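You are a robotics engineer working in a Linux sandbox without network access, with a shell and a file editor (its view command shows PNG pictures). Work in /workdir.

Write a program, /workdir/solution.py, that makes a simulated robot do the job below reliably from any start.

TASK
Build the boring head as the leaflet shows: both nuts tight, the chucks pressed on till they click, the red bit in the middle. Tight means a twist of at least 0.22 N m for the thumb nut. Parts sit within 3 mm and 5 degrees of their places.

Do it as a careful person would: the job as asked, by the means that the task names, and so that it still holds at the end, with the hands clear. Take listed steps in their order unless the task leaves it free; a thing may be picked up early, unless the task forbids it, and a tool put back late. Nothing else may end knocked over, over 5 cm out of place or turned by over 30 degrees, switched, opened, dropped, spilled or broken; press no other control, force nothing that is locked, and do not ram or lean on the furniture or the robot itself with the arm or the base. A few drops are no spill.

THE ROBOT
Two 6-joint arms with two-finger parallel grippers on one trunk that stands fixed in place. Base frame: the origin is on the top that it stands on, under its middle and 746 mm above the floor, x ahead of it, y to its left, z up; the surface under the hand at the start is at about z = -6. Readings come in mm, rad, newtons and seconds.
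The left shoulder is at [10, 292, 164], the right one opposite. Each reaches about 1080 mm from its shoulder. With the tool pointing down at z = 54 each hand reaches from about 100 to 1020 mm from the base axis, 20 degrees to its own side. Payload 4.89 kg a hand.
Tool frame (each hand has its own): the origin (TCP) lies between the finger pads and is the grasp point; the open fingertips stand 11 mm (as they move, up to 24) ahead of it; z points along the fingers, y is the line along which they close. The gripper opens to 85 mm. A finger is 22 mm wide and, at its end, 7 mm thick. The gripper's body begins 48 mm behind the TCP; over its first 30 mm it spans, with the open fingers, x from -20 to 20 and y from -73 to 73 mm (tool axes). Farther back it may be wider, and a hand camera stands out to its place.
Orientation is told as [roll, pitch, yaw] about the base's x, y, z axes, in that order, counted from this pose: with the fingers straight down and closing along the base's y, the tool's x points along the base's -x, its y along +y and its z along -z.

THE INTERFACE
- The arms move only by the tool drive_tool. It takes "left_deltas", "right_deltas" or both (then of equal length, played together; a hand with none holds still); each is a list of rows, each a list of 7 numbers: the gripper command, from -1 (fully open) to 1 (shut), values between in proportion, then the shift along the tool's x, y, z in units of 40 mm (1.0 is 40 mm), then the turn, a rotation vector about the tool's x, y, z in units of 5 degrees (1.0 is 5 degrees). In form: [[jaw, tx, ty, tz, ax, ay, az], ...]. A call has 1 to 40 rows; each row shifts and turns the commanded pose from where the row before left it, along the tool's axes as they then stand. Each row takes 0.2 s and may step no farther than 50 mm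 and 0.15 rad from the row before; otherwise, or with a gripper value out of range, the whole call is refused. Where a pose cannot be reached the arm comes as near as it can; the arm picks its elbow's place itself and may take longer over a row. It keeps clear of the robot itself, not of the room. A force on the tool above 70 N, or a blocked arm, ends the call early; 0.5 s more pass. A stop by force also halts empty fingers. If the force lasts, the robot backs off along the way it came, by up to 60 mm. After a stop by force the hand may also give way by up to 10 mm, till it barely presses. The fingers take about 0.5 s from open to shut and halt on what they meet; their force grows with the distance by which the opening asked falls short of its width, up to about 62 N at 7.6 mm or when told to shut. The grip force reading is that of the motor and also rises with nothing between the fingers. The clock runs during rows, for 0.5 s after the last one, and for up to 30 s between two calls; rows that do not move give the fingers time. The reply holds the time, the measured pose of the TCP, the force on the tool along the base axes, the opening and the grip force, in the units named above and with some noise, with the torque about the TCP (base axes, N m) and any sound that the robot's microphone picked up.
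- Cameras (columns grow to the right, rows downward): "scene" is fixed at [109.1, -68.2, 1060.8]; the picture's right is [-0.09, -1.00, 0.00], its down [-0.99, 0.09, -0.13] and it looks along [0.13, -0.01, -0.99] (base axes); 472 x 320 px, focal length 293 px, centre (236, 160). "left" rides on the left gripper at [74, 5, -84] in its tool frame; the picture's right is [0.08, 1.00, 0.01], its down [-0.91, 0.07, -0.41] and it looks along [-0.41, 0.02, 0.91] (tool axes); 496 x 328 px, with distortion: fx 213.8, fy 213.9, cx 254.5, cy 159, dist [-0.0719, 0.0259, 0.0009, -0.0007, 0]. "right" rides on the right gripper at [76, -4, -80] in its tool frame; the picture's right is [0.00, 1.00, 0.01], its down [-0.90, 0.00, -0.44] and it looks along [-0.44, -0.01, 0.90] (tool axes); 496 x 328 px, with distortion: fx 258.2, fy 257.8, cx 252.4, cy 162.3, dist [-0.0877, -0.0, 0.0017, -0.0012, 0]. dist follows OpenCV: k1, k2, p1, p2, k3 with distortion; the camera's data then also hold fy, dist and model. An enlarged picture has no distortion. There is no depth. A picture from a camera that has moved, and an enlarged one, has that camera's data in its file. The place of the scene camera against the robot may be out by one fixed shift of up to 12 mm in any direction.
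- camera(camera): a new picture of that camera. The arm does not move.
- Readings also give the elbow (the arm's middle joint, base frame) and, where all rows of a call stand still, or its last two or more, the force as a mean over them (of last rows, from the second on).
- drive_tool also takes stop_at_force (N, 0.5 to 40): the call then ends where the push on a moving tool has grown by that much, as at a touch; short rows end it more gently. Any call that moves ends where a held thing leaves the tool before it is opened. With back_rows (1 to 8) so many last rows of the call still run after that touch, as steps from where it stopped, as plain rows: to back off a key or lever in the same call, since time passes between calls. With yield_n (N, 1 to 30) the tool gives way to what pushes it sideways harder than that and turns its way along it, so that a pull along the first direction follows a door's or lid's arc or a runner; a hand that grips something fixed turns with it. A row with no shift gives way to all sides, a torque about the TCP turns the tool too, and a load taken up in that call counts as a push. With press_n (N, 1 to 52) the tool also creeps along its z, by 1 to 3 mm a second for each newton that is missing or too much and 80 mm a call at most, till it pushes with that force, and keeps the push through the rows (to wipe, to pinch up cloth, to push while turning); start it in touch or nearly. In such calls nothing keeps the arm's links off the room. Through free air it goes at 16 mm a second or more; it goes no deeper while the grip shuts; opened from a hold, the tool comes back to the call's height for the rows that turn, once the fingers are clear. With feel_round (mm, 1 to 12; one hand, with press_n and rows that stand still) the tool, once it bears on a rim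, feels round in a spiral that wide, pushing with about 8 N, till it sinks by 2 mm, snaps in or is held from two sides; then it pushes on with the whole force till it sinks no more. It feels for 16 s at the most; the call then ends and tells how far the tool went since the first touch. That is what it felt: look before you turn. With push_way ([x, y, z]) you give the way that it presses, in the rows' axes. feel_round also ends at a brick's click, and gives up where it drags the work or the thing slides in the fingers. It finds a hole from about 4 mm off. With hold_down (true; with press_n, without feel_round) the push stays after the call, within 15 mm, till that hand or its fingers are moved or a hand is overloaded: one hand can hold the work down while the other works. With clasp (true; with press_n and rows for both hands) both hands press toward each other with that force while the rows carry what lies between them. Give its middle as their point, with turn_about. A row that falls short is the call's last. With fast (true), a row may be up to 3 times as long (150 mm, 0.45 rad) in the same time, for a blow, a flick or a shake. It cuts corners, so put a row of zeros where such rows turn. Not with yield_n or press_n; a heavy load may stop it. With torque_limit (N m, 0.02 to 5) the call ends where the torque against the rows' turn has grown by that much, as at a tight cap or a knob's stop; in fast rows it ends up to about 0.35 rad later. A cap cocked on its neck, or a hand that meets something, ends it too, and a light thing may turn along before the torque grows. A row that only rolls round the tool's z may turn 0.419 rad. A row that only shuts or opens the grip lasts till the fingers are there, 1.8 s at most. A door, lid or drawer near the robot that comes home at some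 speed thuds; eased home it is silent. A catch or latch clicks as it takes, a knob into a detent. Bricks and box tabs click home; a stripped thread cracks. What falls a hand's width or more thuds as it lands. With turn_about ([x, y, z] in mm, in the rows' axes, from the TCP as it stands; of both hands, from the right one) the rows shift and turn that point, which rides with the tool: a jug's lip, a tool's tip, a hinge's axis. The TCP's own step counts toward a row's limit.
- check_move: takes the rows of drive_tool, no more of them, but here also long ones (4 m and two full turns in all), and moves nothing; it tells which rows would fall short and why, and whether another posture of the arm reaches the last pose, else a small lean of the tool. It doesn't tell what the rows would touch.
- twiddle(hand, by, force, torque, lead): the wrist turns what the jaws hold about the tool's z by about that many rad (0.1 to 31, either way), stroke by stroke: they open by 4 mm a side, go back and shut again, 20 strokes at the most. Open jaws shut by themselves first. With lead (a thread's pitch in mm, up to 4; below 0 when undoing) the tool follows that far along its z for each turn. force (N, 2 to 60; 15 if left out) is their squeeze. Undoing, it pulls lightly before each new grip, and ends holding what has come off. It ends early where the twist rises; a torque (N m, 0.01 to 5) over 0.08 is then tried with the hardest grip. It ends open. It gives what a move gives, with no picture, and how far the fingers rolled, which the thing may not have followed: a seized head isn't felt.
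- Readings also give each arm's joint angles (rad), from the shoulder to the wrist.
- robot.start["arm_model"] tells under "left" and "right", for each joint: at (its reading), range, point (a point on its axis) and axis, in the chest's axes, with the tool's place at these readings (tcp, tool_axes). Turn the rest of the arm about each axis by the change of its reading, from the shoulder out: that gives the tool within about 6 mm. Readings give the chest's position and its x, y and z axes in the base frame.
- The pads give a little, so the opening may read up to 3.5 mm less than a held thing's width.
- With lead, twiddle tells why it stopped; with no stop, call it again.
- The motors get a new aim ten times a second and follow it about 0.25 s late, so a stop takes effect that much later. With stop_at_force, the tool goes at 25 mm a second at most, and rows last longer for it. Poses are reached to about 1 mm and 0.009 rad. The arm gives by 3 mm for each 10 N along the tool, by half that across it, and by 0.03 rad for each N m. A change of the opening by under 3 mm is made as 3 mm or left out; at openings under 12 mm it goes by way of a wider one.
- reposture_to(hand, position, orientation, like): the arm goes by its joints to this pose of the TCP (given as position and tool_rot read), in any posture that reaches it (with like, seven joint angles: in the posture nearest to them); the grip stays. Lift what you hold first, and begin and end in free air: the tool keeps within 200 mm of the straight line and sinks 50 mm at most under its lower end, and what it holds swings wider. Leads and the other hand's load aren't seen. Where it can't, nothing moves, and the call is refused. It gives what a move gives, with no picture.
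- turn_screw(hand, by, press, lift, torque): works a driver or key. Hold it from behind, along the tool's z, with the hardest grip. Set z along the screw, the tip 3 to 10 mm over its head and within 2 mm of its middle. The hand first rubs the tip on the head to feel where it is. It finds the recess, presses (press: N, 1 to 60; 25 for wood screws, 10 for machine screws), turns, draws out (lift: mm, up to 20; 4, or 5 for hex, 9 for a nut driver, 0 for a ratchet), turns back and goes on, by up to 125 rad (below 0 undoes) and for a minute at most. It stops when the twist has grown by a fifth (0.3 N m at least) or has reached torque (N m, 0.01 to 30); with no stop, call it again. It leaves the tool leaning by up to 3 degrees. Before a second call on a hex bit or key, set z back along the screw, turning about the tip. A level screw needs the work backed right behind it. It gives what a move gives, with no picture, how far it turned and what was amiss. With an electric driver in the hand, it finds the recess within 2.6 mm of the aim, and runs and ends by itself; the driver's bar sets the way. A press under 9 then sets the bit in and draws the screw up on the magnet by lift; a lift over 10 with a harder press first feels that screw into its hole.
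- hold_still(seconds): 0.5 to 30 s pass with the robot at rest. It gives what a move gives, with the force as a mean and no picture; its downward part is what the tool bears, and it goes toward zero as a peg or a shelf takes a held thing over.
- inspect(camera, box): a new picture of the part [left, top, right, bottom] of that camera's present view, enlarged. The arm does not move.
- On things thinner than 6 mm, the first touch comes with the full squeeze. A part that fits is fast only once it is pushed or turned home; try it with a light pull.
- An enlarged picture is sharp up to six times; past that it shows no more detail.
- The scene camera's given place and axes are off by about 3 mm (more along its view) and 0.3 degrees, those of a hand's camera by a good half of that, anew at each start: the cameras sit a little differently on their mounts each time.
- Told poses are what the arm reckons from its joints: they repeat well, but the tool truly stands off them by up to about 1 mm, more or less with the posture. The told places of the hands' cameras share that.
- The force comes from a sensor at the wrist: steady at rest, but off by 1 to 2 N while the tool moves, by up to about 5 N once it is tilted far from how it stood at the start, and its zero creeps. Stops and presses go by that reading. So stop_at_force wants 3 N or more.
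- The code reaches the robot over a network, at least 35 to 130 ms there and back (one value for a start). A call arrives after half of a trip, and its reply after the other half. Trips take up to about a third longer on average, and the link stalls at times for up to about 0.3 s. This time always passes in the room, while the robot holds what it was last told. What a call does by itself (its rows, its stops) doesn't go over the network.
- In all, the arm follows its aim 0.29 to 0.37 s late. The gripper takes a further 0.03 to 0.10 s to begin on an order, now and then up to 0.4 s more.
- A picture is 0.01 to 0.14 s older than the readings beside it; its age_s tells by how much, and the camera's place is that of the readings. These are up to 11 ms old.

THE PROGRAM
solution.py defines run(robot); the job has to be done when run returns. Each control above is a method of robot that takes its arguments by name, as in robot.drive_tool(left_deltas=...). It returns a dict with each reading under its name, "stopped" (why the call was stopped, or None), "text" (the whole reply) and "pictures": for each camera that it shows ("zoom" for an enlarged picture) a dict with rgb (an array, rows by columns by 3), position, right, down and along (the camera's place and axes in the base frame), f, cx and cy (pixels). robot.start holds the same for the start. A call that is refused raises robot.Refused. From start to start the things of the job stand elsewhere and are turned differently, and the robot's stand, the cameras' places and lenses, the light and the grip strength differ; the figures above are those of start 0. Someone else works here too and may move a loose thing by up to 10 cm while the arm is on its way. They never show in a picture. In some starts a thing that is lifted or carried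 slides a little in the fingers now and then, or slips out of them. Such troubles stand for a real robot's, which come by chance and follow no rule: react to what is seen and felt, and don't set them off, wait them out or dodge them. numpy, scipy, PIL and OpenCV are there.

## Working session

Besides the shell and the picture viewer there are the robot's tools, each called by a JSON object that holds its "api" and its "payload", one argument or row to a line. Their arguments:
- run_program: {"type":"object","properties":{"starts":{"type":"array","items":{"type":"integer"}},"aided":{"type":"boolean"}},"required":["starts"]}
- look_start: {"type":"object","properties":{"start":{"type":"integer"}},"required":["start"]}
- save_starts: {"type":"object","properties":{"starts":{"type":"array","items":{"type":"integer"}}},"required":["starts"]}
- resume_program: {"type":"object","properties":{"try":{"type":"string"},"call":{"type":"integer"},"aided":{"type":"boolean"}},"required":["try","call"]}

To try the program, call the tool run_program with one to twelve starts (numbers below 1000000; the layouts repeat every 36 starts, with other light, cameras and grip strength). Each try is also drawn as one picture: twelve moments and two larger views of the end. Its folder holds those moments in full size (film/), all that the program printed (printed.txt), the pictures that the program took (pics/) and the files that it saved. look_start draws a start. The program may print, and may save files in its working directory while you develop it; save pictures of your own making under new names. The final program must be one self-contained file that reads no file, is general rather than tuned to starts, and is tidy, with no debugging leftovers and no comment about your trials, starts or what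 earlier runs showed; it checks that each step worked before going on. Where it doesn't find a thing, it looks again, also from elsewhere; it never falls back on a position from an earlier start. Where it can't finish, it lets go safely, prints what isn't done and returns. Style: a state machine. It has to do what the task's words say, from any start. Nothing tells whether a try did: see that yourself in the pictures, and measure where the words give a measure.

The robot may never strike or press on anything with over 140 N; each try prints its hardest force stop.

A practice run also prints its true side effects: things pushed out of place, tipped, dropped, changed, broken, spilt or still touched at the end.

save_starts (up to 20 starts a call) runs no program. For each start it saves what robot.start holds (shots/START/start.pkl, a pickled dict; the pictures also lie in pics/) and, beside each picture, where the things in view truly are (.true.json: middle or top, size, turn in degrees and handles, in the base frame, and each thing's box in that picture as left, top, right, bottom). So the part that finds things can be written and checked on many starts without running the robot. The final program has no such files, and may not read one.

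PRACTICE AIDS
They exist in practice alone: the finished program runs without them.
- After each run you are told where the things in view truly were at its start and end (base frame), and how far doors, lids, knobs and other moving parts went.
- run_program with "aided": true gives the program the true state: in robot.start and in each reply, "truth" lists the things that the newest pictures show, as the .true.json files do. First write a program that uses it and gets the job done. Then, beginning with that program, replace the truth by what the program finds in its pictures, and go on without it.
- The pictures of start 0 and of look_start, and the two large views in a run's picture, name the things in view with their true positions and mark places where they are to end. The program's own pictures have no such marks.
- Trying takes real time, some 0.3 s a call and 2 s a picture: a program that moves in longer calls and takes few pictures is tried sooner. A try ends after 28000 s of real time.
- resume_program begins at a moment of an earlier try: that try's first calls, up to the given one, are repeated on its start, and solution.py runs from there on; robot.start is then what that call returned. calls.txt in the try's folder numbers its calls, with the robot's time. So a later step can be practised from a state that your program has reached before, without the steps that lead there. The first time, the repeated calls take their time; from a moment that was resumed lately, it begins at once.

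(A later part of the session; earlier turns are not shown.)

```bash
cd /workdir && cat src/25_robot.py src/30_vision.py
```

```text
# ---------------------------------------------------------------- the robot's shape

UPPER_ARM, FOREARM, WRIST_ASIDE, WRIST_LINK, TOOL_LENGTH = 425.0, 392.0, 133.9, 100.0, 242.0
JOINT_LOW = np.array([-2.85, -1.55, 0.25, -1.05, 0.3, -2.95])
JOINT_HIGH = np.array([2.85, 1.85, 2.74, 4.65, 2.8, 2.95])
WIDE_OPEN = 85.0
TRUNK = [Body(Pose(), [tube(114, -12, 20), tube(100, 20, 80), box(180, 66, 76, 130, -21, -5)]),
         Body(Pose([10, 0, 120], turn(Y, -20 * DEG)), [box(60, 44, 0, 700)]),
         *(Body(Pose([60, y, 0]), [tube(150, -12, 20), tube(130, 20, 100), tube(124, 100, 240)]) for y in (-420, 420))]
FOOT_PLATES = [Body(Pose([60, y, 0]), [box(200, 200, -12, 0)]) for y in (-420, 420)]


def fingertip(opening):
    """How far the fingertips stand ahead of the TCP."""
    return float(np.interp(opening, [0, 10, 25, 40, 55, 70, 85], [23.8, 24, 23.8, 22.3, 19.9, 16, 10.7]))


def finger_solids(opening):
    """The fingers in the tool's frame: the four solids of their ends first, then links and palm."""
    tip, inner, outer = fingertip(opening), opening / 2, 63 + opening / 8.5
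    pieces = [(22, inner, inner + 7, tip - 6, tip), (22, inner, inner + 13, tip - 38, tip - 6),
              (38, inner + 2, inner + 34, tip - 62, tip - 38), (40, inner + 2, outer, -85, tip - 62)]
    return [box(width, y1 - y0, z0, z1, 0, side * (y0 + y1) / 2)
            for width, y0, y1, z0, z1 in pieces for side in (-1, 1)] + [box(40, 80, -85, -48)]


def link_body(start, end, radius):
    return Body(Pose(start, swing(Z, end - start)), [tube(2 * radius, 0, round(norm(end - start)))])


class Linkage:
    """The kinematics of the arm on one side: 1 is left, -1 is right."""

    def __init__(self, side):
        self.side, self.shoulder = side, np.array([60.0, 420.0 * side, 164.0])

    def plane(self, q1):
        """The level directions along the arm and toward the side on which its wrist sits."""
        c, s = np.cos(q1), np.sin(q1)
        return np.array([c, -self.side * s, 0]), np.array([-s, -self.side * c, 0])

    def chain(self, q):
        ahead, aside = self.plane(q[0])
        upper, fore, link = (ahead * np.sin(a) + Z * np.cos(a) for a in np.cumsum([q[1], q[2], np.pi / 2 - q[3]]))
        elbow = self.shoulder + UPPER_ARM * upper
        return aside, elbow, elbow + FOREARM * fore, link

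    def tool_at(self, q):
        aside, _, wrist, link = self.chain(q)
        z = self.side * cross(link, aside) * np.sin(q[4]) + aside * np.cos(q[4])
        x = turn(z, -self.side * q[5]) @ -link
        return Pose(wrist + WRIST_ASIDE * aside + WRIST_LINK * link + TOOL_LENGTH * z, np.c_[x, cross(z, x), z])

    def links(self, q):
        """Start, end and radius of each link, from the shoulder out."""
        aside, elbow, wrist, link = self.chain(q)
        second = wrist + WRIST_ASIDE * aside
        return [(self.shoulder, self.shoulder + 212 * aside, 64), (self.shoulder + 138 * aside, elbow + 138 * aside, 58),
                (elbow - 50 * aside, elbow + 212 * aside, 64), (elbow, wrist, 48),
                (wrist - 60 * aside, second, 42), (second - 60 * link, second + WRIST_LINK * link, 42)]

    def joints(self, pose, leeway=0.0):
        """The joint angles for a pose of the tool, or None where it is out of reach."""
        d = pose.p - TOOL_LENGTH * pose.z - self.shoulder
        if norm(d[:2]) < WRIST_ASIDE + 40:
            return None
        q1 = wrap(-self.side * heading(d) - np.arcsin(WRIST_ASIDE / norm(d[:2])))
        ahead, aside = self.plane(q1)
        link = self.side * unit(cross(aside, pose.z))
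        out, up = (d - WRIST_LINK * link) @ ahead, (d - WRIST_LINK * link)[2]
        q3 = np.arccos(np.clip((out ** 2 + up ** 2 - UPPER_ARM ** 2 - FOREARM ** 2) / (2 * UPPER_ARM * FOREARM), -1, 1))
        q2 = np.arctan2(out, up) - np.arctan2(FOREARM * np.sin(q3), UPPER_ARM + FOREARM * np.cos(q3))
        q4 = q2 + q3 + np.arctan2(link[2], link @ ahead)
        q6 = -self.side * np.arctan2(link @ pose.R[:, 1], -link @ pose.R[:, 0])
        q = np.array([q1, q2, q3, q4, angle_between(pose.z, aside), q6])
        return q if np.all((JOINT_LOW - leeway < q) & (q < JOINT_HIGH + leeway)) else None


# ---------------------------------------------------------------- seeing

FAINT_EDGE = 0.2
MOUNT_SLACK = (2.0, 2.0, 0.5, 0.004, 0.004, 0.004)


def slack(shift=(8, 8, 1), twist=(0, 0, 10), scale=0.0):
    """How far a fit may be expected to shift (mm), turn (degrees) and scale a thing."""
    return np.r_[shift, np.array(twist) * DEG, scale]


def sample(image, pixels, mode=cv2.INTER_LINEAR):
    """The image's values at a two-dimensional array of pixels."""
    return cv2.remap(image, np.clip(pixels, -9, 9999).astype(np.float32), None, mode)


def camera_pose(picture):
    return Pose(picture["position"], np.c_[picture["right"], picture["down"], picture["along"]])


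class View:
    """An enlarged picture of a hand camera; blockers are the robot's parts as they then stood."""

    def __init__(self, picture, arm, blockers):
        self.arm, self.tool_axes, self.blockers = arm, arm.pose.R, blockers
        self.told = camera_pose(picture)
        self.f, self.centre = picture["f"], np.array([picture["cx"], picture["cy"]]) - 0.5
        self.rgb = np.asarray(picture["rgb"], np.float32) + 10
        self.size = np.array(self.rgb.shape[1::-1])
        self.maps = {}

    @property
    def camera(self):
        shift, twist = self.arm.mount.reshape(2, 3) @ self.tool_axes.T
        return Pose(self.told.p + shift + self.arm.offset, turn(twist) @ self.told.R)

    def project(self, points):
        local = self.camera.into(points)
        return local[..., :2] / np.maximum(local[..., 2:], 1) * self.f + self.centre

    def pixels_per_mm(self, point):
        return self.f / max(self.camera.into(point)[2], 30)

    def shows(self, points, bodies=()):
        """Which points lie in the picture with nothing known before them."""
        pixels, eye = self.project(points), self.camera.p
        shown = np.all((pixels > 2) & (pixels < self.size - 3), axis=1)
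        for body, grow in [(b, -0.25) for b in bodies] + [(b, 0.7) for b in self.blockers]:
            if shown.any():
                shown[shown] = ~body.hides(points[shown], eye, grow)
        return shown

    def edge_map(self, blur):
        """Per pixel, the contrast's direction as a doubled angle, and its strength."""
        blur = 0.8 * 1.5 ** round(np.log(max(blur / 0.8, 1)) / np.log(1.5))
        if blur not in self.maps:
            gy, gx = np.gradient(cv2.GaussianBlur(np.sqrt(self.rgb), (0, 0), blur) * float(np.hypot(blur, 1)), axis=(0, 1))
            self.maps[blur] = np.dstack([m.sum(2) for m in (gx * gx - gy * gy, 2 * gx * gy, gx * gx + gy * gy)])
        return self.maps[blur]

    def paint_map(self, paint):
        """Per pixel, how well its colour, taken against that of the light table top, suits the paint."""
        if paint not in self.maps:
            tone = np.log(cv2.GaussianBlur(self.rgb, (0, 0), 0.8))
            some = tone[::4, ::4].reshape(-1, 3)
            tone -= np.median(some[some.min(1) >= np.percentile(some.min(1), 70)], axis=0)
            red, yellow = tone[..., 0] - tone[..., 1], tone[..., 1] - tone[..., 2]
            self.maps.update(red=ramp(red - 0.6 * np.maximum(yellow, 0), 0.06, 0.3),
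                             yellow=ramp(yellow - np.maximum(red - 0.3, 0), 0.1, 0.6),
                             wood=ramp(red + yellow, 0.12, 0.35),
                             dark=ramp(-tone.mean(2) - red - yellow, 0.2, 0.8),
                             edgy=ramp(np.sqrt(self.edge_map(0.8)[..., 2]), FAINT_EDGE, 3 * FAINT_EDGE))
        return self.maps[paint]

    def outline(self, thing, others=()):
        """The points of a thing's edges that should show, and the edges' normals in the picture."""
        eye = thing.into(self.camera.p)
        rows = np.vstack([solid.outline(eye) for solid in thing.solids])
        rows = rows[np.abs((unit(rows[:, :3] - eye) * rows[:, 3:]).sum(1)) < 0.985]
        rows = rows[self.shows(thing.out(rows[:, :3]), [thing, *others])]
        points = thing.out(rows[:, :3])
        along = unit(self.project(thing.out(rows[:, :3] + 0.01 * rows[:, 3:])) - self.project(points))
        return points, np.c_[-along[:, 1], along[:, 0]]

    def contrast(self, pixels, normals, blur):
        """For a row of pixels per normal: the contrast along it, and how much that is like an edge."""
        a, b, whole = np.moveaxis(sample(self.edge_map(blur), pixels, cv2.INTER_CUBIC), -1, 0)
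        nx, ny = normals.T[..., None]
        along = (nx * nx - ny * ny) * a + 2 * nx * ny * b
        return np.sqrt(np.maximum(along, 0)), np.clip(along / (np.abs(whole) + FAINT_EDGE ** 2), -1, 1)

    def edges_near(self, points, normals, reach):
        """Along each normal: how many pixels away edges lie, and how clear they are."""
        step = max(0.5, reach / 16)
        ticks = np.arange(-17, 18) * step
        contrast, clear = self.contrast(self.project(points)[:, None] + ticks[:, None] * normals[:, None], normals, step)
        before, here, after = contrast[:, :-2], contrast[:, 1:-1], contrast[:, 2:]
        peak = (here > before) & (here >= after)
        offsets = ticks[1:-1] + peak * step * (before - after) / np.minimum(2 * (before - 2 * here + after), -1e-6)
        return offsets, peak * np.maximum(clear[:, 1:-1], 0)

    def leverage(self, thing, points, normals, axes):
        """How the edges move in the picture with the thing's pose and scale and with the camera's mount."""
        camera = self.camera
        local = camera.into(points)
        slope = np.c_[normals, -(normals * local[:, :2]).sum(1) / local[:, 2]] * (self.f / local[:, 2:]) @ camera.R.T
        lever = points - thing.middle
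        return np.c_[slope @ axes, np.cross(lever, slope) @ axes, (slope * (points - thing.pose.p)).sum(1),
                     -slope @ self.tool_axes, np.cross(slope, points - camera.p) @ self.tool_axes]


def views_of(body, views):
    """The views in whose frame some of the body may lie."""
    return [v for v in views if np.all(np.abs(v.project(body.middle) - v.size / 2)
                                       < v.size / 2 + 0.8 * body.radius * v.pixels_per_mm(body.middle))]


def fit(thing, views, freedom, reaches, others=(), axes=np.eye(3), arm=None):
    """Moves a thing till its edges lie on those of the pictures, looking as far as each reach in turn.

    With an arm given, the mount of that arm's camera is corrected as well.
    """
    freedom = np.r_[freedom, MOUNT_SLACK if arm else np.zeros(6)]
    moved, views = np.zeros(13), views_of(thing, views)
    for reach in reaches:
        terms = []
        for view in views:
            points, normals = view.outline(thing, others)
            if len(points):
                zoom, each = view.pixels_per_mm(thing.middle), np.ones(len(points))
                terms.append((view.leverage(thing, points, normals, axes) * freedom,
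                              *view.edges_near(points, normals, reach * zoom), zoom * each))
        if not terms:
            break
        leverage, offsets, clear, zoom = (np.concatenate(column) for column in zip(*terms))
        step = np.zeros(13)
        for spread in np.geomspace(reach / 2, reach / 6, 10):
            miss = (offsets - (leverage @ step)[:, None]) / np.maximum(spread * zoom, 0.8)[:, None]
            weights = clear * np.exp(-0.5 * miss ** 2)
            total = weights.sum(1) + 1e-9
            trust = total / (total + 0.3) / ((0.8 * zoom) ** 2 + 2)
            step = np.linalg.solve(leverage.T @ (leverage * trust[:, None]) + np.eye(13),
                                   leverage.T @ (trust * (weights * offsets).sum(1) / total) - moved)
        moved += step
        step *= freedom
        twist, middle = turn(axes @ step[3:6]), thing.middle
        thing.pose = Pose(middle + axes @ step[:3] + twist @ (thing.pose.p - middle), twist @ thing.pose.R)
        thing.scale *= 1 + step[6]
        if arm:
            arm.mount = arm.mount + step[7:]
    thing.score = likeness(thing, views, others)
    return thing


def painted(thing, views, others=()):
    """How well the pictures show the thing's paint at its mark, from 0 to 1."""
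    mark = thing.out(thing.kind.mark)
    values = [value for v in views
              for value in sample(v.paint_map(thing.kind.paint), v.project(mark)[None])[0][v.shows(mark, others)]]
    return float(np.mean(values)) if values else 0.0


def likeness(thing, views, others=()):
    """The share of a thing's edges that the pictures show in place, lowered where its colour is missing."""
    found, count = 0.0, 0
    for view in views:
        points, normals = view.outline(thing, others)
        if len(points):
            offsets, clear = view.edges_near(points, normals, 0)
            tolerance = np.hypot(0.45 * view.pixels_per_mm(thing.middle), 1.0)
            found += (clear * np.exp(-0.5 * (offsets / tolerance) ** 2)).max(1).sum()
            count += len(points)
    share = found / max(count + 10, 0.2 * sum(len(solid.creases()) for solid in thing.solids))
    return share * (0.5 + 0.5 * ramp(painted(thing, views, others), 0.05, 0.4))


def sweep(things, views, reach):
    """Shifts each of some guesses at one place over the table to where its edges suit the pictures best."""
    ticks = np.linspace(-reach, reach, 15)
    shifts = np.array(list(product(ticks, ticks, [0])))
    for thing in things:
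        edges, paint, count = np.zeros(len(shifts)), np.zeros(len(shifts)), 15
        mark = thing.out(thing.kind.mark)
        for view in views:
            points, normals = (rows[::2] for rows in view.outline(thing))
            if len(points):
                moves = view.project(mark.mean(0) + shifts) - view.project(mark.mean(0))
                blur = reach / 14 * view.pixels_per_mm(mark[0])
                edges += view.contrast(view.project(points)[:, None] + moves, normals, blur)[1].sum(0)
                paint += sample(view.paint_map(thing.kind.paint), view.project(mark)[:, None] + moves).mean(0) * len(points)
                count += len(points)
        scores = (edges + 0.3 * paint) / count
        thing.pose, thing.score = thing.pose.shifted(shifts[scores.argmax()]), scores.max()
    return sorted(things, key=lambda thing: -thing.score)


class Chart:
    """The views laid out over the table top and over the large things that stand on it."""

    CELL = 3.0
    GRID = np.stack(np.meshgrid(np.arange(-120, 720, CELL), np.arange(-780, 690, CELL), [0.0]), -1)[:, :, 0]

    def __init__(self, views, scene):
        self.views, self.points = views, self.GRID.copy()
        flat = self.points.reshape(-1, 3)
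        flat[:, 2] = scene.ground(flat)
        self.shown = [v.shows(flat + 12 * Z, scene.large).reshape(scene.top.shape) & scene.top for v in views]

    def paint(self, paint, height=0.0):
        layers = [sample(v.paint_map(paint), v.project(self.points + height * Z)) * shown
                  for v, shown in zip(self.views, self.shown)]
        return sum(layers) / np.maximum(sum(self.shown), 1)

    def patches(self, kind, scale):
        """Places and headings at which the kind's paint stands out, the clearest first."""
        mark = scale * kind.mark @ attitude(0, kind.rests[0]).T
        paint, height = self.paint(kind.paint, mark[:, 2].mean()), mark[:, 2].mean()
        mark = (mark - mark.mean(0))[:, :2] / self.CELL
        size = int(norm(mark, axis=1).max() + kind.spread / self.CELL + 5)
        cells = np.stack(np.meshgrid(*2 * [np.arange(-size, size + 1)]), -1)
        yaws = np.arange(0, 180, 4 if kind.large else 180) * DEG
        responses = []
        for yaw in yaws:
            beyond = norm((cells @ turn(Z, yaw)[:2, :2])[:, :, None] - mark, axis=3).min(2) - kind.spread / self.CELL
            inside, around = ramp(beyond, 0.5, -0.5), ramp(beyond, 0, 1) * ramp(beyond, 4, 3)
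            responses.append(cv2.filter2D(paint, -1, inside / inside.sum() - around / around.sum()))
        best, turned = np.max(responses, axis=0), np.argmax(responses, axis=0)
        while best.max() > 0.05:
            row, column = np.unravel_index(best.argmax(), best.shape)
            yield self.points[row, column] + height * Z, yaws[turned[row, column]]
            cv2.circle(best, (int(column), int(row)), min(size - 3, 12), 0, -1)
```

```bash
cd /workdir && cat src/35_scene.py src/40_arm.py
```

```text
# ---------------------------------------------------------------- what is where

LIKELY, SURE = 0.4, 0.5

# The room around the housing, which is bolted to the middle of the bench; x points away from the robot.
WORK_AREA = box(760, 1230, -50, 50, 20)
SIDE_WALL = box(3000, 200, -700, 1500, 0, -745)
LEAFLET_ROOM, UNKNOWN_ROOM = box(400, 900, 0, 290, 420), box(1200, 1400, 0, 290)


class Scene:
    """All that is known of the table and the things on it."""

    def __init__(self):
        self.table, self.scale, self.things, self.seated = -6.0, 1.0, [], []
        self.place_bench(Pose([280, 90, 0]))

    def place_bench(self, pose):
        cells, shape = Chart.GRID.reshape(-1, 3), Chart.GRID.shape[:2]
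        free = np.all([body.distance(cells) > 4 for body in TRUNK], axis=0)
        self.bench, self.top = pose, (free & (Body(pose, [WORK_AREA]).distance(cells) < 0)).reshape(shape)
        self.unseen = self.top.copy()

    @property
    def fixtures(self):
        """The wall, and the leaflet with its props or else all the room in which it may stand."""
        props = [Body(t.pose, [box(300, 420, -130, 2, -150)], t.scale) for t in self.of(LEAFLET)]
        doubt = Body(self.bench, [LEAFLET_ROOM if self.of(HOUSING) else UNKNOWN_ROOM])
        return [Body(self.bench, [SIDE_WALL])] + (props or [doubt])

    @property
    def large(self):
        return [t for t in self.things if t.kind.large]

    def of(self, kind):
        return [t for t in self.things if t.kind is kind]

    def loose(self, *kinds):
        return [t for t in self.things if t.kind in kinds and t not in self.seated]

    def besides(self, thing):
        return [t for t in self.things if t is not thing]

    def ground(self, points):
        """The height of the level face on which a thing would lie at each point."""
        heights = np.full(len(points), self.table)
        for thing in self.large:
            local = thing.into(points)
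            for solid in thing.filled:
                if solid.form == "box" and thing.pose.tilt < 0.1:
                    over = np.all(np.abs(local - solid.middle)[:, :2] < solid.half[:2], axis=1)
                    heights[over] = np.maximum(heights[over], thing.out(Z * solid.z1)[2])
        return heights

    def guesses(self, kind, point, yaw):
        """The ways in which a thing of the kind may lie with its mark near the point."""
        levels = np.unique(self.ground(point + np.vstack([circle(4), circle(9), circle(14)])))
        for level, tilt in product([self.table] if kind.large else levels, kind.rests):
            if kind.large:
                yaws = [yaw + a + b for a in np.arange(0, kind.period, np.pi) for b in (-0.06, 0, 0.06)]
            else:
                yaws = np.arange(0, 360, 12) * DEG if tilt else np.unique(np.arange(4) / 4 * kind.period)
            for turned, scale in product(yaws, (0.94, 1, 1.06) if kind is LEAFLET else [self.scale]):
                yield Thing(kind, Pose(R=attitude(turned, tilt)), scale).resting(np.r_[point[:2], level])

    def identify(self, kind, point, yaw, views, freedom):
        """The best reading of what lies near the point as a thing of the kind."""
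        guesses = list(self.guesses(kind, point, yaw))
        views = views_of(guesses[0], views)
        if not kind.large:
            views = sorted(views, key=lambda v: -v.shows(point + circle(15), self.large).sum() * v.pixels_per_mm(point))[:3]
        reach, reaches = (24, (14, 8, 5, 3)) if kind.large else (10, (4, 3, 2))
        ranked = sweep(guesses, views, reach)
        firsts = [next(t for t in ranked if abs(t.pose.tilt - tilt) < DEG) for tilt in kind.rests]
        readings = [fit(t, views, freedom, reaches, self.large) for t in dict.fromkeys(ranked[:3] + firsts)]
        return max(readings, key=lambda thing: thing.score)

    def spot(self, kind, chart, tries, freedom=slack()):
        """Readings of the clearest patches of the kind's paint that no known thing accounts for."""
        known = [t for t in self.things if t.score > SURE and t.kind.large == kind.large]
        fresh = ((point, yaw) for point, yaw in chart.patches(kind, self.scale)
                 if not any(t.distance(point[None])[0] < 3 for t in known)
                 and (kind is not LEAFLET or Body(self.bench, [LEAFLET_ROOM]).distance(point[None])[0] < 0))
        return [self.identify(kind, point, yaw, chart.views, freedom) for point, yaw in islice(fresh, tries)]

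    def bits_in_rack(self, views):
        return [fit(Thing(kind, Pose(rack.out([x, 0, RACK_HOLE_FLOOR])), self.scale), views, slack((2, 2, 0.3)), (3, 2), self.large)
                for rack, x, kind in product(self.of(RACK), BITS_AT, BITS)]

    def admit(self, readings):
        """Takes up the readings that are likely and do not clash with better ones."""
        for thing in sorted(readings, key=lambda t: -t.score):
            rivals = [t for t in self.things if clash(thing, t)]
            alike = sorted((t for t in self.of(thing.kind) if t not in rivals), key=lambda t: -t.score)
            rivals += alike[count_of(thing.kind) - 1:]
            if thing.score > LIKELY and all(t.score < thing.score and t.kind.large <= thing.kind.large for t in rivals):
                self.things = [t for t in self.things if t not in rivals] + [thing]

    def lacks(self, kind):
        return sum(t.score > SURE for t in self.of(kind)) < count_of(kind)

    def find_housing(self, views):
        """Finds the housing, and by it the table's height and the size of all things."""
        readings = self.spot(HOUSING, Chart(views, self), 5, slack((8, 8, 4), scale=0.05))
        for reading, scale in product(sorted(readings, key=lambda t: -t.score)[:2], (0.93, 0.98, 1.02, 1.07)):
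            self.admit([fit(Thing(HOUSING, reading.pose, scale), views, slack((8, 8, 4), scale=0.03), (5, 3, 2))])
        for housing in self.of(HOUSING):
            self.table, self.scale = housing.pose.p[2], housing.scale
            self.place_bench(Pose(housing.pose.p, attitude(wrap(housing.pose.yaw - np.pi / 2, np.pi))))

    def find_large(self, views):
        for kinds, tries in (([LEAFLET], 4), ([STAND, RACK], 4), ([COVER], 10)):
            if any(self.lacks(kind) for kind in kinds):
                chart = Chart(views, self)
                freedom = slack(scale=0.04 * (LEAFLET in kinds))
                self.admit([reading for kind in kinds for reading in self.spot(kind, chart, tries, freedom)])

    def find_small(self, views):
        chart = Chart(views, self)
        seen = np.any([~self.top, *chart.shown], axis=0)
        self.unseen &= cv2.erode(seen.astype(np.uint8), np.ones((9, 9))) == 0
        self.admit(self.bits_in_rack(views))
        for kind in (SPINDLE, BEARING, NUT, CHUCK, WASHER, *BITS):
            if self.lacks(kind):
                self.admit(self.spot(kind, chart, 8))

    def mark_unseen(self, point, radius, unseen=True):
        self.unseen[self.top & (norm((Chart.GRID - point)[..., :2], axis=2) < radius)] = unseen

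    def blind_spot(self, near):
        """A point amid a part of the table that is still to be searched, near the given one; None if there is none."""
        share = cv2.GaussianBlur(self.unseen.astype(np.float32), (0, 0), 20) * self.unseen
        costs = np.where(share > 0.08, norm(Chart.GRID - near, axis=2) - 250 * share, np.inf)
        return Chart.GRID.reshape(-1, 3)[costs.argmin()] if costs.min() < np.inf else None

    def confirm(self, part, views):
        """Measures a part and its neighbours in close views; tells whether the last view still shows it."""
        kind, others = part.kind, self.besides(part)
        readings = [fit(part.at(part.pose), views, slack((3, 3, len(views))), (4, 3, 2), others)]
        if not kind.large:
            readings.append(self.identify(kind, part.out(kind.mark.mean(0)), 0, views, slack()))
        readings = [fit(t, views, slack((2, 2, 0.7)), (1.5,), others) for t in readings]
        best = max(readings, key=lambda t: t.score + 0.02 * (t.pose.tilt < DEG))
        if len(views) > 1:
            askew = fit(best.at(best.pose), views, slack((3, 3, 4), (8, 8, 8)), (4, 3, 2, 1.5), others)
            if askew.score > best.score + 0.04:
                best = askew
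        if best.score < LIKELY or likeness(best, views[-1:], others) < 0.25:
            return False
        sunk = self.table - best.surface(2)[:, 2].min()
        part.pose, part.score = best.pose.shifted(sunk * Z * (sunk > -1.5)), max(best.score, SURE + 0.01)
        for other in others:
            if other.kind not in (HOUSING, LEAFLET) and other not in self.seated and other.distance(part.surface(8)).min() < 25:
                seen = fit(other.at(other.pose), views, slack((1, 1, 0.3), (0, 0, 30 / other.radius)), (3, 2), self.besides(other))
                other.pose = seen.pose if seen.score > LIKELY else other.pose
        return True


def count_of(kind):
    return max(1, sum(seat.kind is kind for seat in SEATS))


def clash(a, b):
    """Whether two things would take up the same room; a bit may stand in the rack."""
    apart, (small, big) = norm(a.middle - b.middle), sorted((a, b), key=lambda t: t.radius)
    if apart > a.radius + b.radius or small.kind in BITS and big.kind is RACK:
        return False
    return apart < 9 or np.mean(big.distance(small.surface(5)) < -2.5) > 0.12 or small.distance(big.surface(5)).min() < -5
# ---------------------------------------------------------------- the arms

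ROW_SHIFT, ROW_TWIST, ROWS_PER_CALL = 40.0, 0.14, 40


class Setback(Exception):
    """A move or a step did not go as planned."""


class Load(NamedTuple):
    """A held part, its pose in the tool's frame and its width between the pads."""
    part: Thing
    hold: Pose
    width: float

    def tool_for(self, pose):
        return pose * self.hold.inv()


class Arm(Linkage):
    """An arm with its hand and camera.

    mount corrects the camera's told place (shift and turn in the tool's axes), and offset
    brings the arm's told positions into line with the other arm's at the housing.
    """

    def __init__(self, robot, name, side):
        super().__init__(side)
        self.robot, self.name, self.load, self.other = robot, name, None, None
        self.mount, self.offset, self.calibrated, self.clicked = np.zeros(6), np.zeros(3), False, False
        self.note(robot.start)
        self.asked = min(self.opening, WIDE_OPEN)
        self.optics = robot.camera(camera=name)["pictures"][name]
        self.lens = self.pose.inv() * camera_pose(self.optics)

    def note(self, reply):
        self.pose = Pose(reply[f"{self.name}_position"] + self.offset, tool_axes(*reply[f"{self.name}_tool_rot"][::-1]))
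        self.q = np.delete(reply[f"{self.name}_joint angles"], 2)
        self.opening = reply[f"{self.name}_opening"]
        self.stopped = reply["stopped"] or ""
        self.clicked |= "heard: snap" in reply["text"]
        if self.load:
            part = self.load.part
            part.pose = self.pose * self.load.hold
            if self.opening < self.load.width - 4.5:
                self.load = None
                raise Setback(f"the {part.kind.name} has slipped from the fingers")

    def rows(self, poses):
        steps = [a.inv() * b for a, b in zip([self.pose] + poses, poses)]
        return [np.r_[1 - 2 * self.asked / WIDE_OPEN, s.p / 40, rotvec(s.R) / (5 * DEG)].tolist() for s in steps]

    def can_follow(self, poses):
        poses = poses[::-(len(poses) // ROWS_PER_CALL + 1)][::-1]
        return "every row is in reach" in self.robot.check_move(**{f"{self.name}_deltas": self.rows(poses)})["text"]

    def drive(self, poses, **options):
        rows = self.rows(poses)
        for first in range(0, len(rows), ROWS_PER_CALL):
            self.note(self.robot.drive_tool(**{f"{self.name}_deltas": rows[first:first + ROWS_PER_CALL]}, **options))
            if self.stopped:
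                break

    def follow(self, poses, opening=None):
        """Goes through free air and comes to rest at the last pose."""
        self.asked = self.asked if opening is None else opening
        self.drive(poses + poses[-1:])
        if self.stopped or norm(self.pose.p - poses[-1].p) > 25:
            raise Setback(f"the {self.name} hand did not get where it was sent ({self.stopped or 'out of reach'})")

    def move(self, goal, step=25.0):
        self.follow(self.pose.steps_to(goal, step, ROW_TWIST))

    def rise(self, height):
        self.move(self.pose.shifted(height * Z))

    def feel(self, goal, force=4.0, step=2.0):
        """Goes slowly toward the goal; tells whether it touched something on the way."""
        self.drive(self.pose.steps_to(goal, step, ROW_TWIST), stop_at_force=force)
        return bool(self.stopped)

    def press(self, force, poses=None, feel_round=0):
        """Pushes straight down; the hand gives way to the sides, or else feels around for a hole."""
        options = {"feel_round": feel_round} if feel_round else {"yield_n": 2}
        self.drive(poses or 12 * [self.pose], press_n=force, push_way=(-Z @ self.pose.R).tolist(), **options)

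    def grip(self, opening):
        self.asked, self.load = opening, None
        self.drive([self.pose])

    def twiddle(self, by, lead, **options):
        self.note(self.robot.twiddle(hand=self.name, by=by, lead=lead, **options))
        self.asked = self.opening

    @lru_cache(None)
    def hand(self, opening):
        """The solids of the hand in the tool's frame."""
        x, y, z = self.lens.p
        return tuple(finger_solids(opening) + [tube(84, -285, -78), box(34, 50, -115, -68, -39),
                                               box(38, 36, z - 30, z + 6, x + 4, y), box(x, 30, z - 40, z - 5, x / 2)])

    @lru_cache(None)
    def hand_points(self, opening):
        """Points on the hand, and the room that each needs besides: none at the fingers' ends."""
        ends = np.vstack([s.surface(4) for s in self.hand(opening)[:4]])
        rest = np.vstack([s.surface(11) for s in self.hand(opening)[4:]])
        return np.vstack([ends, rest]), np.r_[np.zeros(len(ends)), np.full(len(rest), 4.0)]

    def bodies(self, pose=None, margin=0):
        """The links and the hand, as they stand or as they would with the tool at a pose."""
        links = self.links(self.joints(pose) if pose else self.q)
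        hand = Body(pose or self.pose, self.hand(round(self.opening)))
        return [link_body(start, end, radius + margin) for start, end, radius in links] + [hand]

    def picture(self, frame):
        reply = self.robot.inspect(camera=self.name, box=[int(round(edge)) for edge in frame])
        fingers = Body(self.pose, finger_solids(self.load.width if self.load else self.opening))
        return View(reply["pictures"]["zoom"], self, [fingers] + TRUNK + FOOT_PLATES + self.bodies()[:2] + self.other.bodies())

    def look(self, point, radius):
        """An enlarged picture of what lies within the radius of a point."""
        optics, local = self.optics, (self.pose * self.lens).into(point)
        size = np.array(optics["rgb"].shape[1::-1])
        ray = local[:2] / local[2]
        middle = [optics["cx"], optics["cy"]] + optics["f"] * ray * (1 + optics["dist"][0] * ray @ ray)
        half = size * np.clip(radius * optics["f"] * np.hypot(1, norm(ray)) / local[2] / size[1], 1 / 12, 1 / 2)
        middle = np.clip(middle, half, size - half)
        return self.picture([*(middle - half), *(middle + half)])

    def look_around(self):
        """Four enlarged pictures that cover what the camera sees ahead of the fingers."""
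        size = np.tile(self.optics["rgb"].shape[1::-1], 2)
        return [self.picture(size * [x, y, x + 0.45, y + 0.42]) for x in (0.08, 0.47) for y in (0.0, 0.32)]
```

```bash
cd /workdir && cat src/50_planning.py
```

```text
# ---------------------------------------------------------------- planning

CRUISE_GAP, ARM_GAP, CRUISE_FLOOR, HOVER = 12.0, 12.0, 72.0, 55.0
DETOURS = ((360, 140), (450, -200))
PARK_BEARINGS = np.array([-18, -7, 5, 17, 40, 65, 95, 125]) * DEG


class Plan(NamedTuple):
    """A grasp: where the tool goes, how wide it comes, and whether the part can go straight to its seat."""
    cost: float
    tool: Pose
    grip: Grip
    opening: float
    direct: bool


class Space:
    """The room in which an arm can move, with one part left out and the other hand at some pose."""

    def __init__(self, arm, scene, without=None, other_at=None):
        self.arm, self.scene, self.other_at = arm, scene, other_at
        self.bodies = scene.besides(without) + scene.fixtures + TRUNK + arm.other.bodies(other_at, ARM_GAP)
        self.middles, self.radii = np.array([b.middle for b in self.bodies]), np.array([b.radius for b in self.bodies])

    def gaps(self, tool, opening, load=None, leeway=0.0):
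        """The free room at points all over the hand, the outer links and the load."""
        q = self.arm.joints(tool, leeway)
        if q is None:
            return np.array([-99.0])
        points, needs = self.arm.hand_points(round(opening))
        if load:
            carried = load.part.at(load.hold).surface(8)
            points, needs = np.vstack([points, carried]), np.r_[needs, np.zeros(len(carried))]
        links = self.arm.links(q)
        points = tool.out(points)
        gaps = np.min([link_body(*link).distance(points) for link in links[:2]], axis=0)
        for start, end, radius in links[2:]:
            inset = 0.6 * radius * unit(end - start)
            points = np.vstack([points, np.linspace(start + inset, end - inset, 9)])
            needs, gaps = np.r_[needs, 9 * [radius]], np.r_[gaps, 9 * [999]]
        gaps = np.minimum(gaps, points[:, 2] - self.scene.table)
        apart = np.sqrt((points ** 2).sum(1) - 2 * self.middles @ points.T + (self.middles ** 2).sum(1)[:, None] + 1e-6)
        for k in np.flatnonzero((apart - needs).min(1) < self.radii + 20):
            gaps = np.minimum(gaps, self.bodies[k].distance(points, needs + 20))
        return gaps - needs

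    def crowding(self, tool, opening, least):
        """A cost for how near things come to the hand; infinite where they come nearer than the least."""
        gaps = self.gaps(tool, opening)
        return np.sqrt(np.sum(ramp(gaps, 7, 0) ** 2)) / 2 if gaps.min() > least else np.inf

    def effort(self, tool, q=None):
        """A cost for the joints' way to a pose."""
        goal = self.arm.joints(tool)
        return np.inf if goal is None else 0.4 * np.abs(goal - (self.arm.q if q is None else q)).max()

    def swings(self, stops, height):
        """Poses from stop to stop at one height, with all joints turning evenly."""
        joints = [self.arm.joints(Pose([*stop.p[:2], height], stop.R), 0.15) for stop in stops]
        if any(q is None for q in joints):
            return []
        poses = [self.arm.tool_at(q) for a, b in zip(joints, joints[1:]) for q in np.linspace(a, b, int(np.abs(b - a).max() / 0.125) + 2)]
        return [Pose([*pose.p[:2], height], pose.R) for pose in poses]

    def route(self, goal, opening):
        """A clear way to the goal, as low as may be: up, across and down. None if there is none."""
        arm, start = self.arm, self.arm.pose
        vias = [[]] + [[Pose([x, y * arm.side, 0], tool_axes(0))] for x, y in DETOURS]

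        def room(tool):
            return self.gaps(tool, opening, arm.load, 0.15).min()

        ends = [(end.p[:2], room(end)) for end in (start, goal)]
        low, high = sorted((start.p[2], goal.p[2]))
        heights = [*(high + np.array([0, 35, 70, 120, 190, 280])), *np.arange(low, high, 45)[::-1]]
        for via, height in product(vias, heights):
            corners = [start] + self.swings([start, *via, goal], height) + [goal]
            poses = [pose for a, b in zip(corners, corners[1:]) if norm(a.p - b.p) + 100 * norm(a.R - b.R) > 0.1
                     for pose in a.steps_to(b, ROW_SHIFT, ROW_TWIST)] or [goal]
            if len(corners) > 2 and all(room(pose) > min(CRUISE_GAP, *(gap + 0.1 * norm(pose.p[:2] - xy) - 3 for xy, gap in ends))
                                        for pose in poses):
                return poses
        return None

    def reach(self, goal, opening, onward=()):
        """Takes the hand to the goal, if there is a way and the arm can go on to the onward poses."""
        poses = self.route(goal, opening)
        if not poses or not self.arm.can_follow(poses + list(onward)):
            return False
        self.arm.follow(poses, None if self.arm.load else opening)
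        return True

    def parking(self, clear_of=None):
        """A pose off to the side, if asked turned so that the shoulder leaves the room over a point free."""
        def room(pose):
            column = clear_of + np.outer(np.arange(0, 400, 40), Z)
            return min(170, *(body.distance(column, 200).min() for body in arm.bodies(pose)[1:]))

        arm, wall = self.arm, self.scene.fixtures[0]
        poses = [Pose(arm.shoulder + turn(Z, a) @ [335, 0, 240], tool_axes(a)) for a in arm.side * PARK_BEARINGS]
        poses[1:] = takewhile(lambda pose: all(wall.distance(b.surface(40)).min() > 25 for b in arm.bodies(pose)), poses[1:])
        usual = poses[:4][-1]
        return usual if clear_of is None else max([usual] + poses, key=room)

    def vantage(self, point, distance, yaw, pitch, slant):
        """The tool's pose from which the camera sees the point at a slant from the fingers' direction."""
        axes = tool_axes(yaw, pitch)
        return Pose(point - axes @ (self.arm.lens.p + distance * turn(Y, -slant) @ Z), axes)

    def face(self, point, distance, away_from=None):
        """Brings the camera to where it sees the point, if asked from another side than a given eye."""
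        options = []
        for yaw, (pitch, slant, cost), farther in product(range(0, 360, 30), ((18, 14, 0), (0, 22, 1), (-22, 22, 2)), (0, 1, 2)):
            tool = self.vantage(point, distance + 80 * farther, yaw * DEG, pitch * DEG, slant * DEG)
            if away_from is None or angle_between(tool.out(self.arm.lens.p) - point, away_from - point) > 20 * DEG:
                options.append((cost + 1.5 * farther + self.effort(tool), tool))
        tools = (tool for _, tool in sorted(options, key=lambda option: option[0])
                 if self.gaps(tool, WIDE_OPEN).min() > CRUISE_GAP and self.in_sight(point, tool))
        return any(self.reach(tool, WIDE_OPEN) for tool in islice(tools, 20))

    def in_sight(self, point, tool):
        own = [link_body(*link) for link in self.arm.links(self.arm.joints(tool))[:2]]
        points, eye = point + circle(18, 10), tool.out(self.arm.lens.p)
        return not any(body.hides(points, eye).any() for body in own + TRUNK + self.arm.other.bodies())

    def grasps(self, part, grip):
        """The tool's poses for a grip on a part as it lies."""
        spins = np.arange(2) * np.pi if part.kind.large else heading(Z @ part.pose.R) + np.arange(0, 360, 15) * DEG
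        for spin, lean, aside in product(spins, {grip.lean, -grip.lean}, {grip.aside, -grip.aside}):
            axes = tool_axes(spin, lean * DEG) @ turn(Z, grip.roll * DEG)
            back = [aside, 0, fingertip(grip.width * part.scale) - grip.beyond * part.scale]
            tool = part.pose * Pose(grip.height * part.scale * Z - axes @ back, axes)
            if angle_between(tool.z, -Z) < 50 * DEG:
                yield tool

    def seatings(self, load, poses, q=None):
        """Costs and poses of the tool for the load at one of the poses, the best first."""
        tools = [load.tool_for(pose) for pose in poses]
        options = [(self.effort(t, q) + self.crowding(t.shifted(2.5 * Z), load.width + 8, 0), t) for t in tools]
        return sorted((option for option in options if option[0] < np.inf), key=lambda option: option[0])

    def free_spots(self, near):
        """Places on the table with room all around, those near a point first."""
        spots = Chart.GRID[::7, ::7][cv2.erode(self.scene.top.astype(np.uint8), np.ones((41, 41)))[::7, ::7] > 0]
        spots = spots + self.scene.table * Z
        room = np.min([body.distance(spots + 10 * Z, 200) - (70 if body in TRUNK or body.radius > 200 else 0)
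                       for body in self.bodies], axis=0)
        costs = norm(spots - near, axis=1) / 8 - np.minimum(room, 65) + 999 * (norm(spots - self.arm.shoulder, axis=1) < 340)
        for _ in range(7):
            spot = spots[costs.argmin()]
            costs[norm(spots - spot, axis=1) < 100] = np.inf
            yield spot

    def set_downs(self, load, tool, spots):
        """The ways to lay the load on one of the spots, the handiest rest first: its number and the tool's pose."""
        for (number, tilt), spot in product(enumerate(load.part.kind.rests), spots):
            axes = turn(Y, tilt) @ turn(Z, -heading(Z @ load.hold.R))
            if angle_between(load.tool_for(Pose(R=axes)).z, -Z) > 52 * DEG or not stable(load.part.kind, tilt):
                continue
            poses = [load.part.at(Pose(R=turn(Z, yaw) @ axes)).resting(spot).pose for yaw in np.arange(0, 360, 30) * DEG]
            goals = (goal for _, goal in self.seatings(load, poses, self.arm.joints(tool, 0.15)))
            for goal in islice((goal for goal in goals if self.is_handy(load.part.at(goal * load.hold))), 3):
                yield number, goal

    def is_handy(self, part):
        """Whether there is ample room for the best grip that a part allows as it lies."""
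        for grip in GRIPS[part.kind]:
            tools = [tool for tool in self.grasps(part, grip) if abs(tool.R[2, 1]) < 0.1]
            if tools:
                turns = [Pose(part.middle, turn(Z, angle)) * Pose(-part.middle) for angle in (-15 * DEG, 15 * DEG)]
                return any(all(self.gaps((t * tool).shifted(10 * Z), grip.width + 14).min() > 6 for t in turns) for tool in tools)
        return False

    def plans(self, part, seat_poses):
        """Grasps of a part with which it can go to its seat, or else be laid down handier; the best first."""
        kind, plans, around = part.kind, [], Space(self.arm, self.scene, part, self.other_at)
        spots = list(around.free_spots(part.middle))
        for grip in GRIPS[kind]:
            if sum(plan.cost < grip.cost + 2 for plan in plans) > 4:
                break
            width, found = grip.width * part.scale, []
            for tool in self.grasps(part, grip):
                if around.gaps(tool, width).min() > 0.2:
                    cost, opening = min((self.crowding(tool, width + play, 0.3) + 14 / play, width + play) for play in (14, 8, 4.5))
                    if cost < np.inf and all(self.gaps(tool.shifted(h * Z), opening).min() > 0.3 for h in (8, 20, 35, HOVER)):
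                        found.append(Plan(grip.cost + cost + self.effort(tool) + 8 * abs(tool.R[2, 1]), tool, grip, opening, False))
            outlooks = {}
            for plan in sorted(found, key=lambda plan: plan.cost):
                load = Load(part, plan.tool.inv() * part.pose, width)
                key = tuple(np.round(load.hold.z, 1))
                if key not in outlooks:
                    outlooks[key] = around.outlook(load, plan.tool, seat_poses, spots)
                plans.append(plan._replace(cost=plan.cost + outlooks[key], direct=outlooks[key] == 0))
        return sorted((plan for plan in plans if plan.cost < np.inf), key=lambda plan: plan.cost)

    def outlook(self, load, tool, seat_poses, spots):
        """The cost of what follows a grasp: none if it leads straight to the seat."""
        most_lean = (32 if stable(load.part.kind, 0) else 50) * DEG
        if angle_between(load.hold.z, -Z) < most_lean and self.seatings(load, seat_poses):
            return 0
        return 10 + 15 * next(self.set_downs(load, tool, spots), [np.inf])[0]


def stable(kind, tilt):
    """Whether a part stays at that tilt on the bare table."""
    return tilt > 0 if kind in BITS else tilt == 0 or kind not in (WASHER, BEARING)
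```

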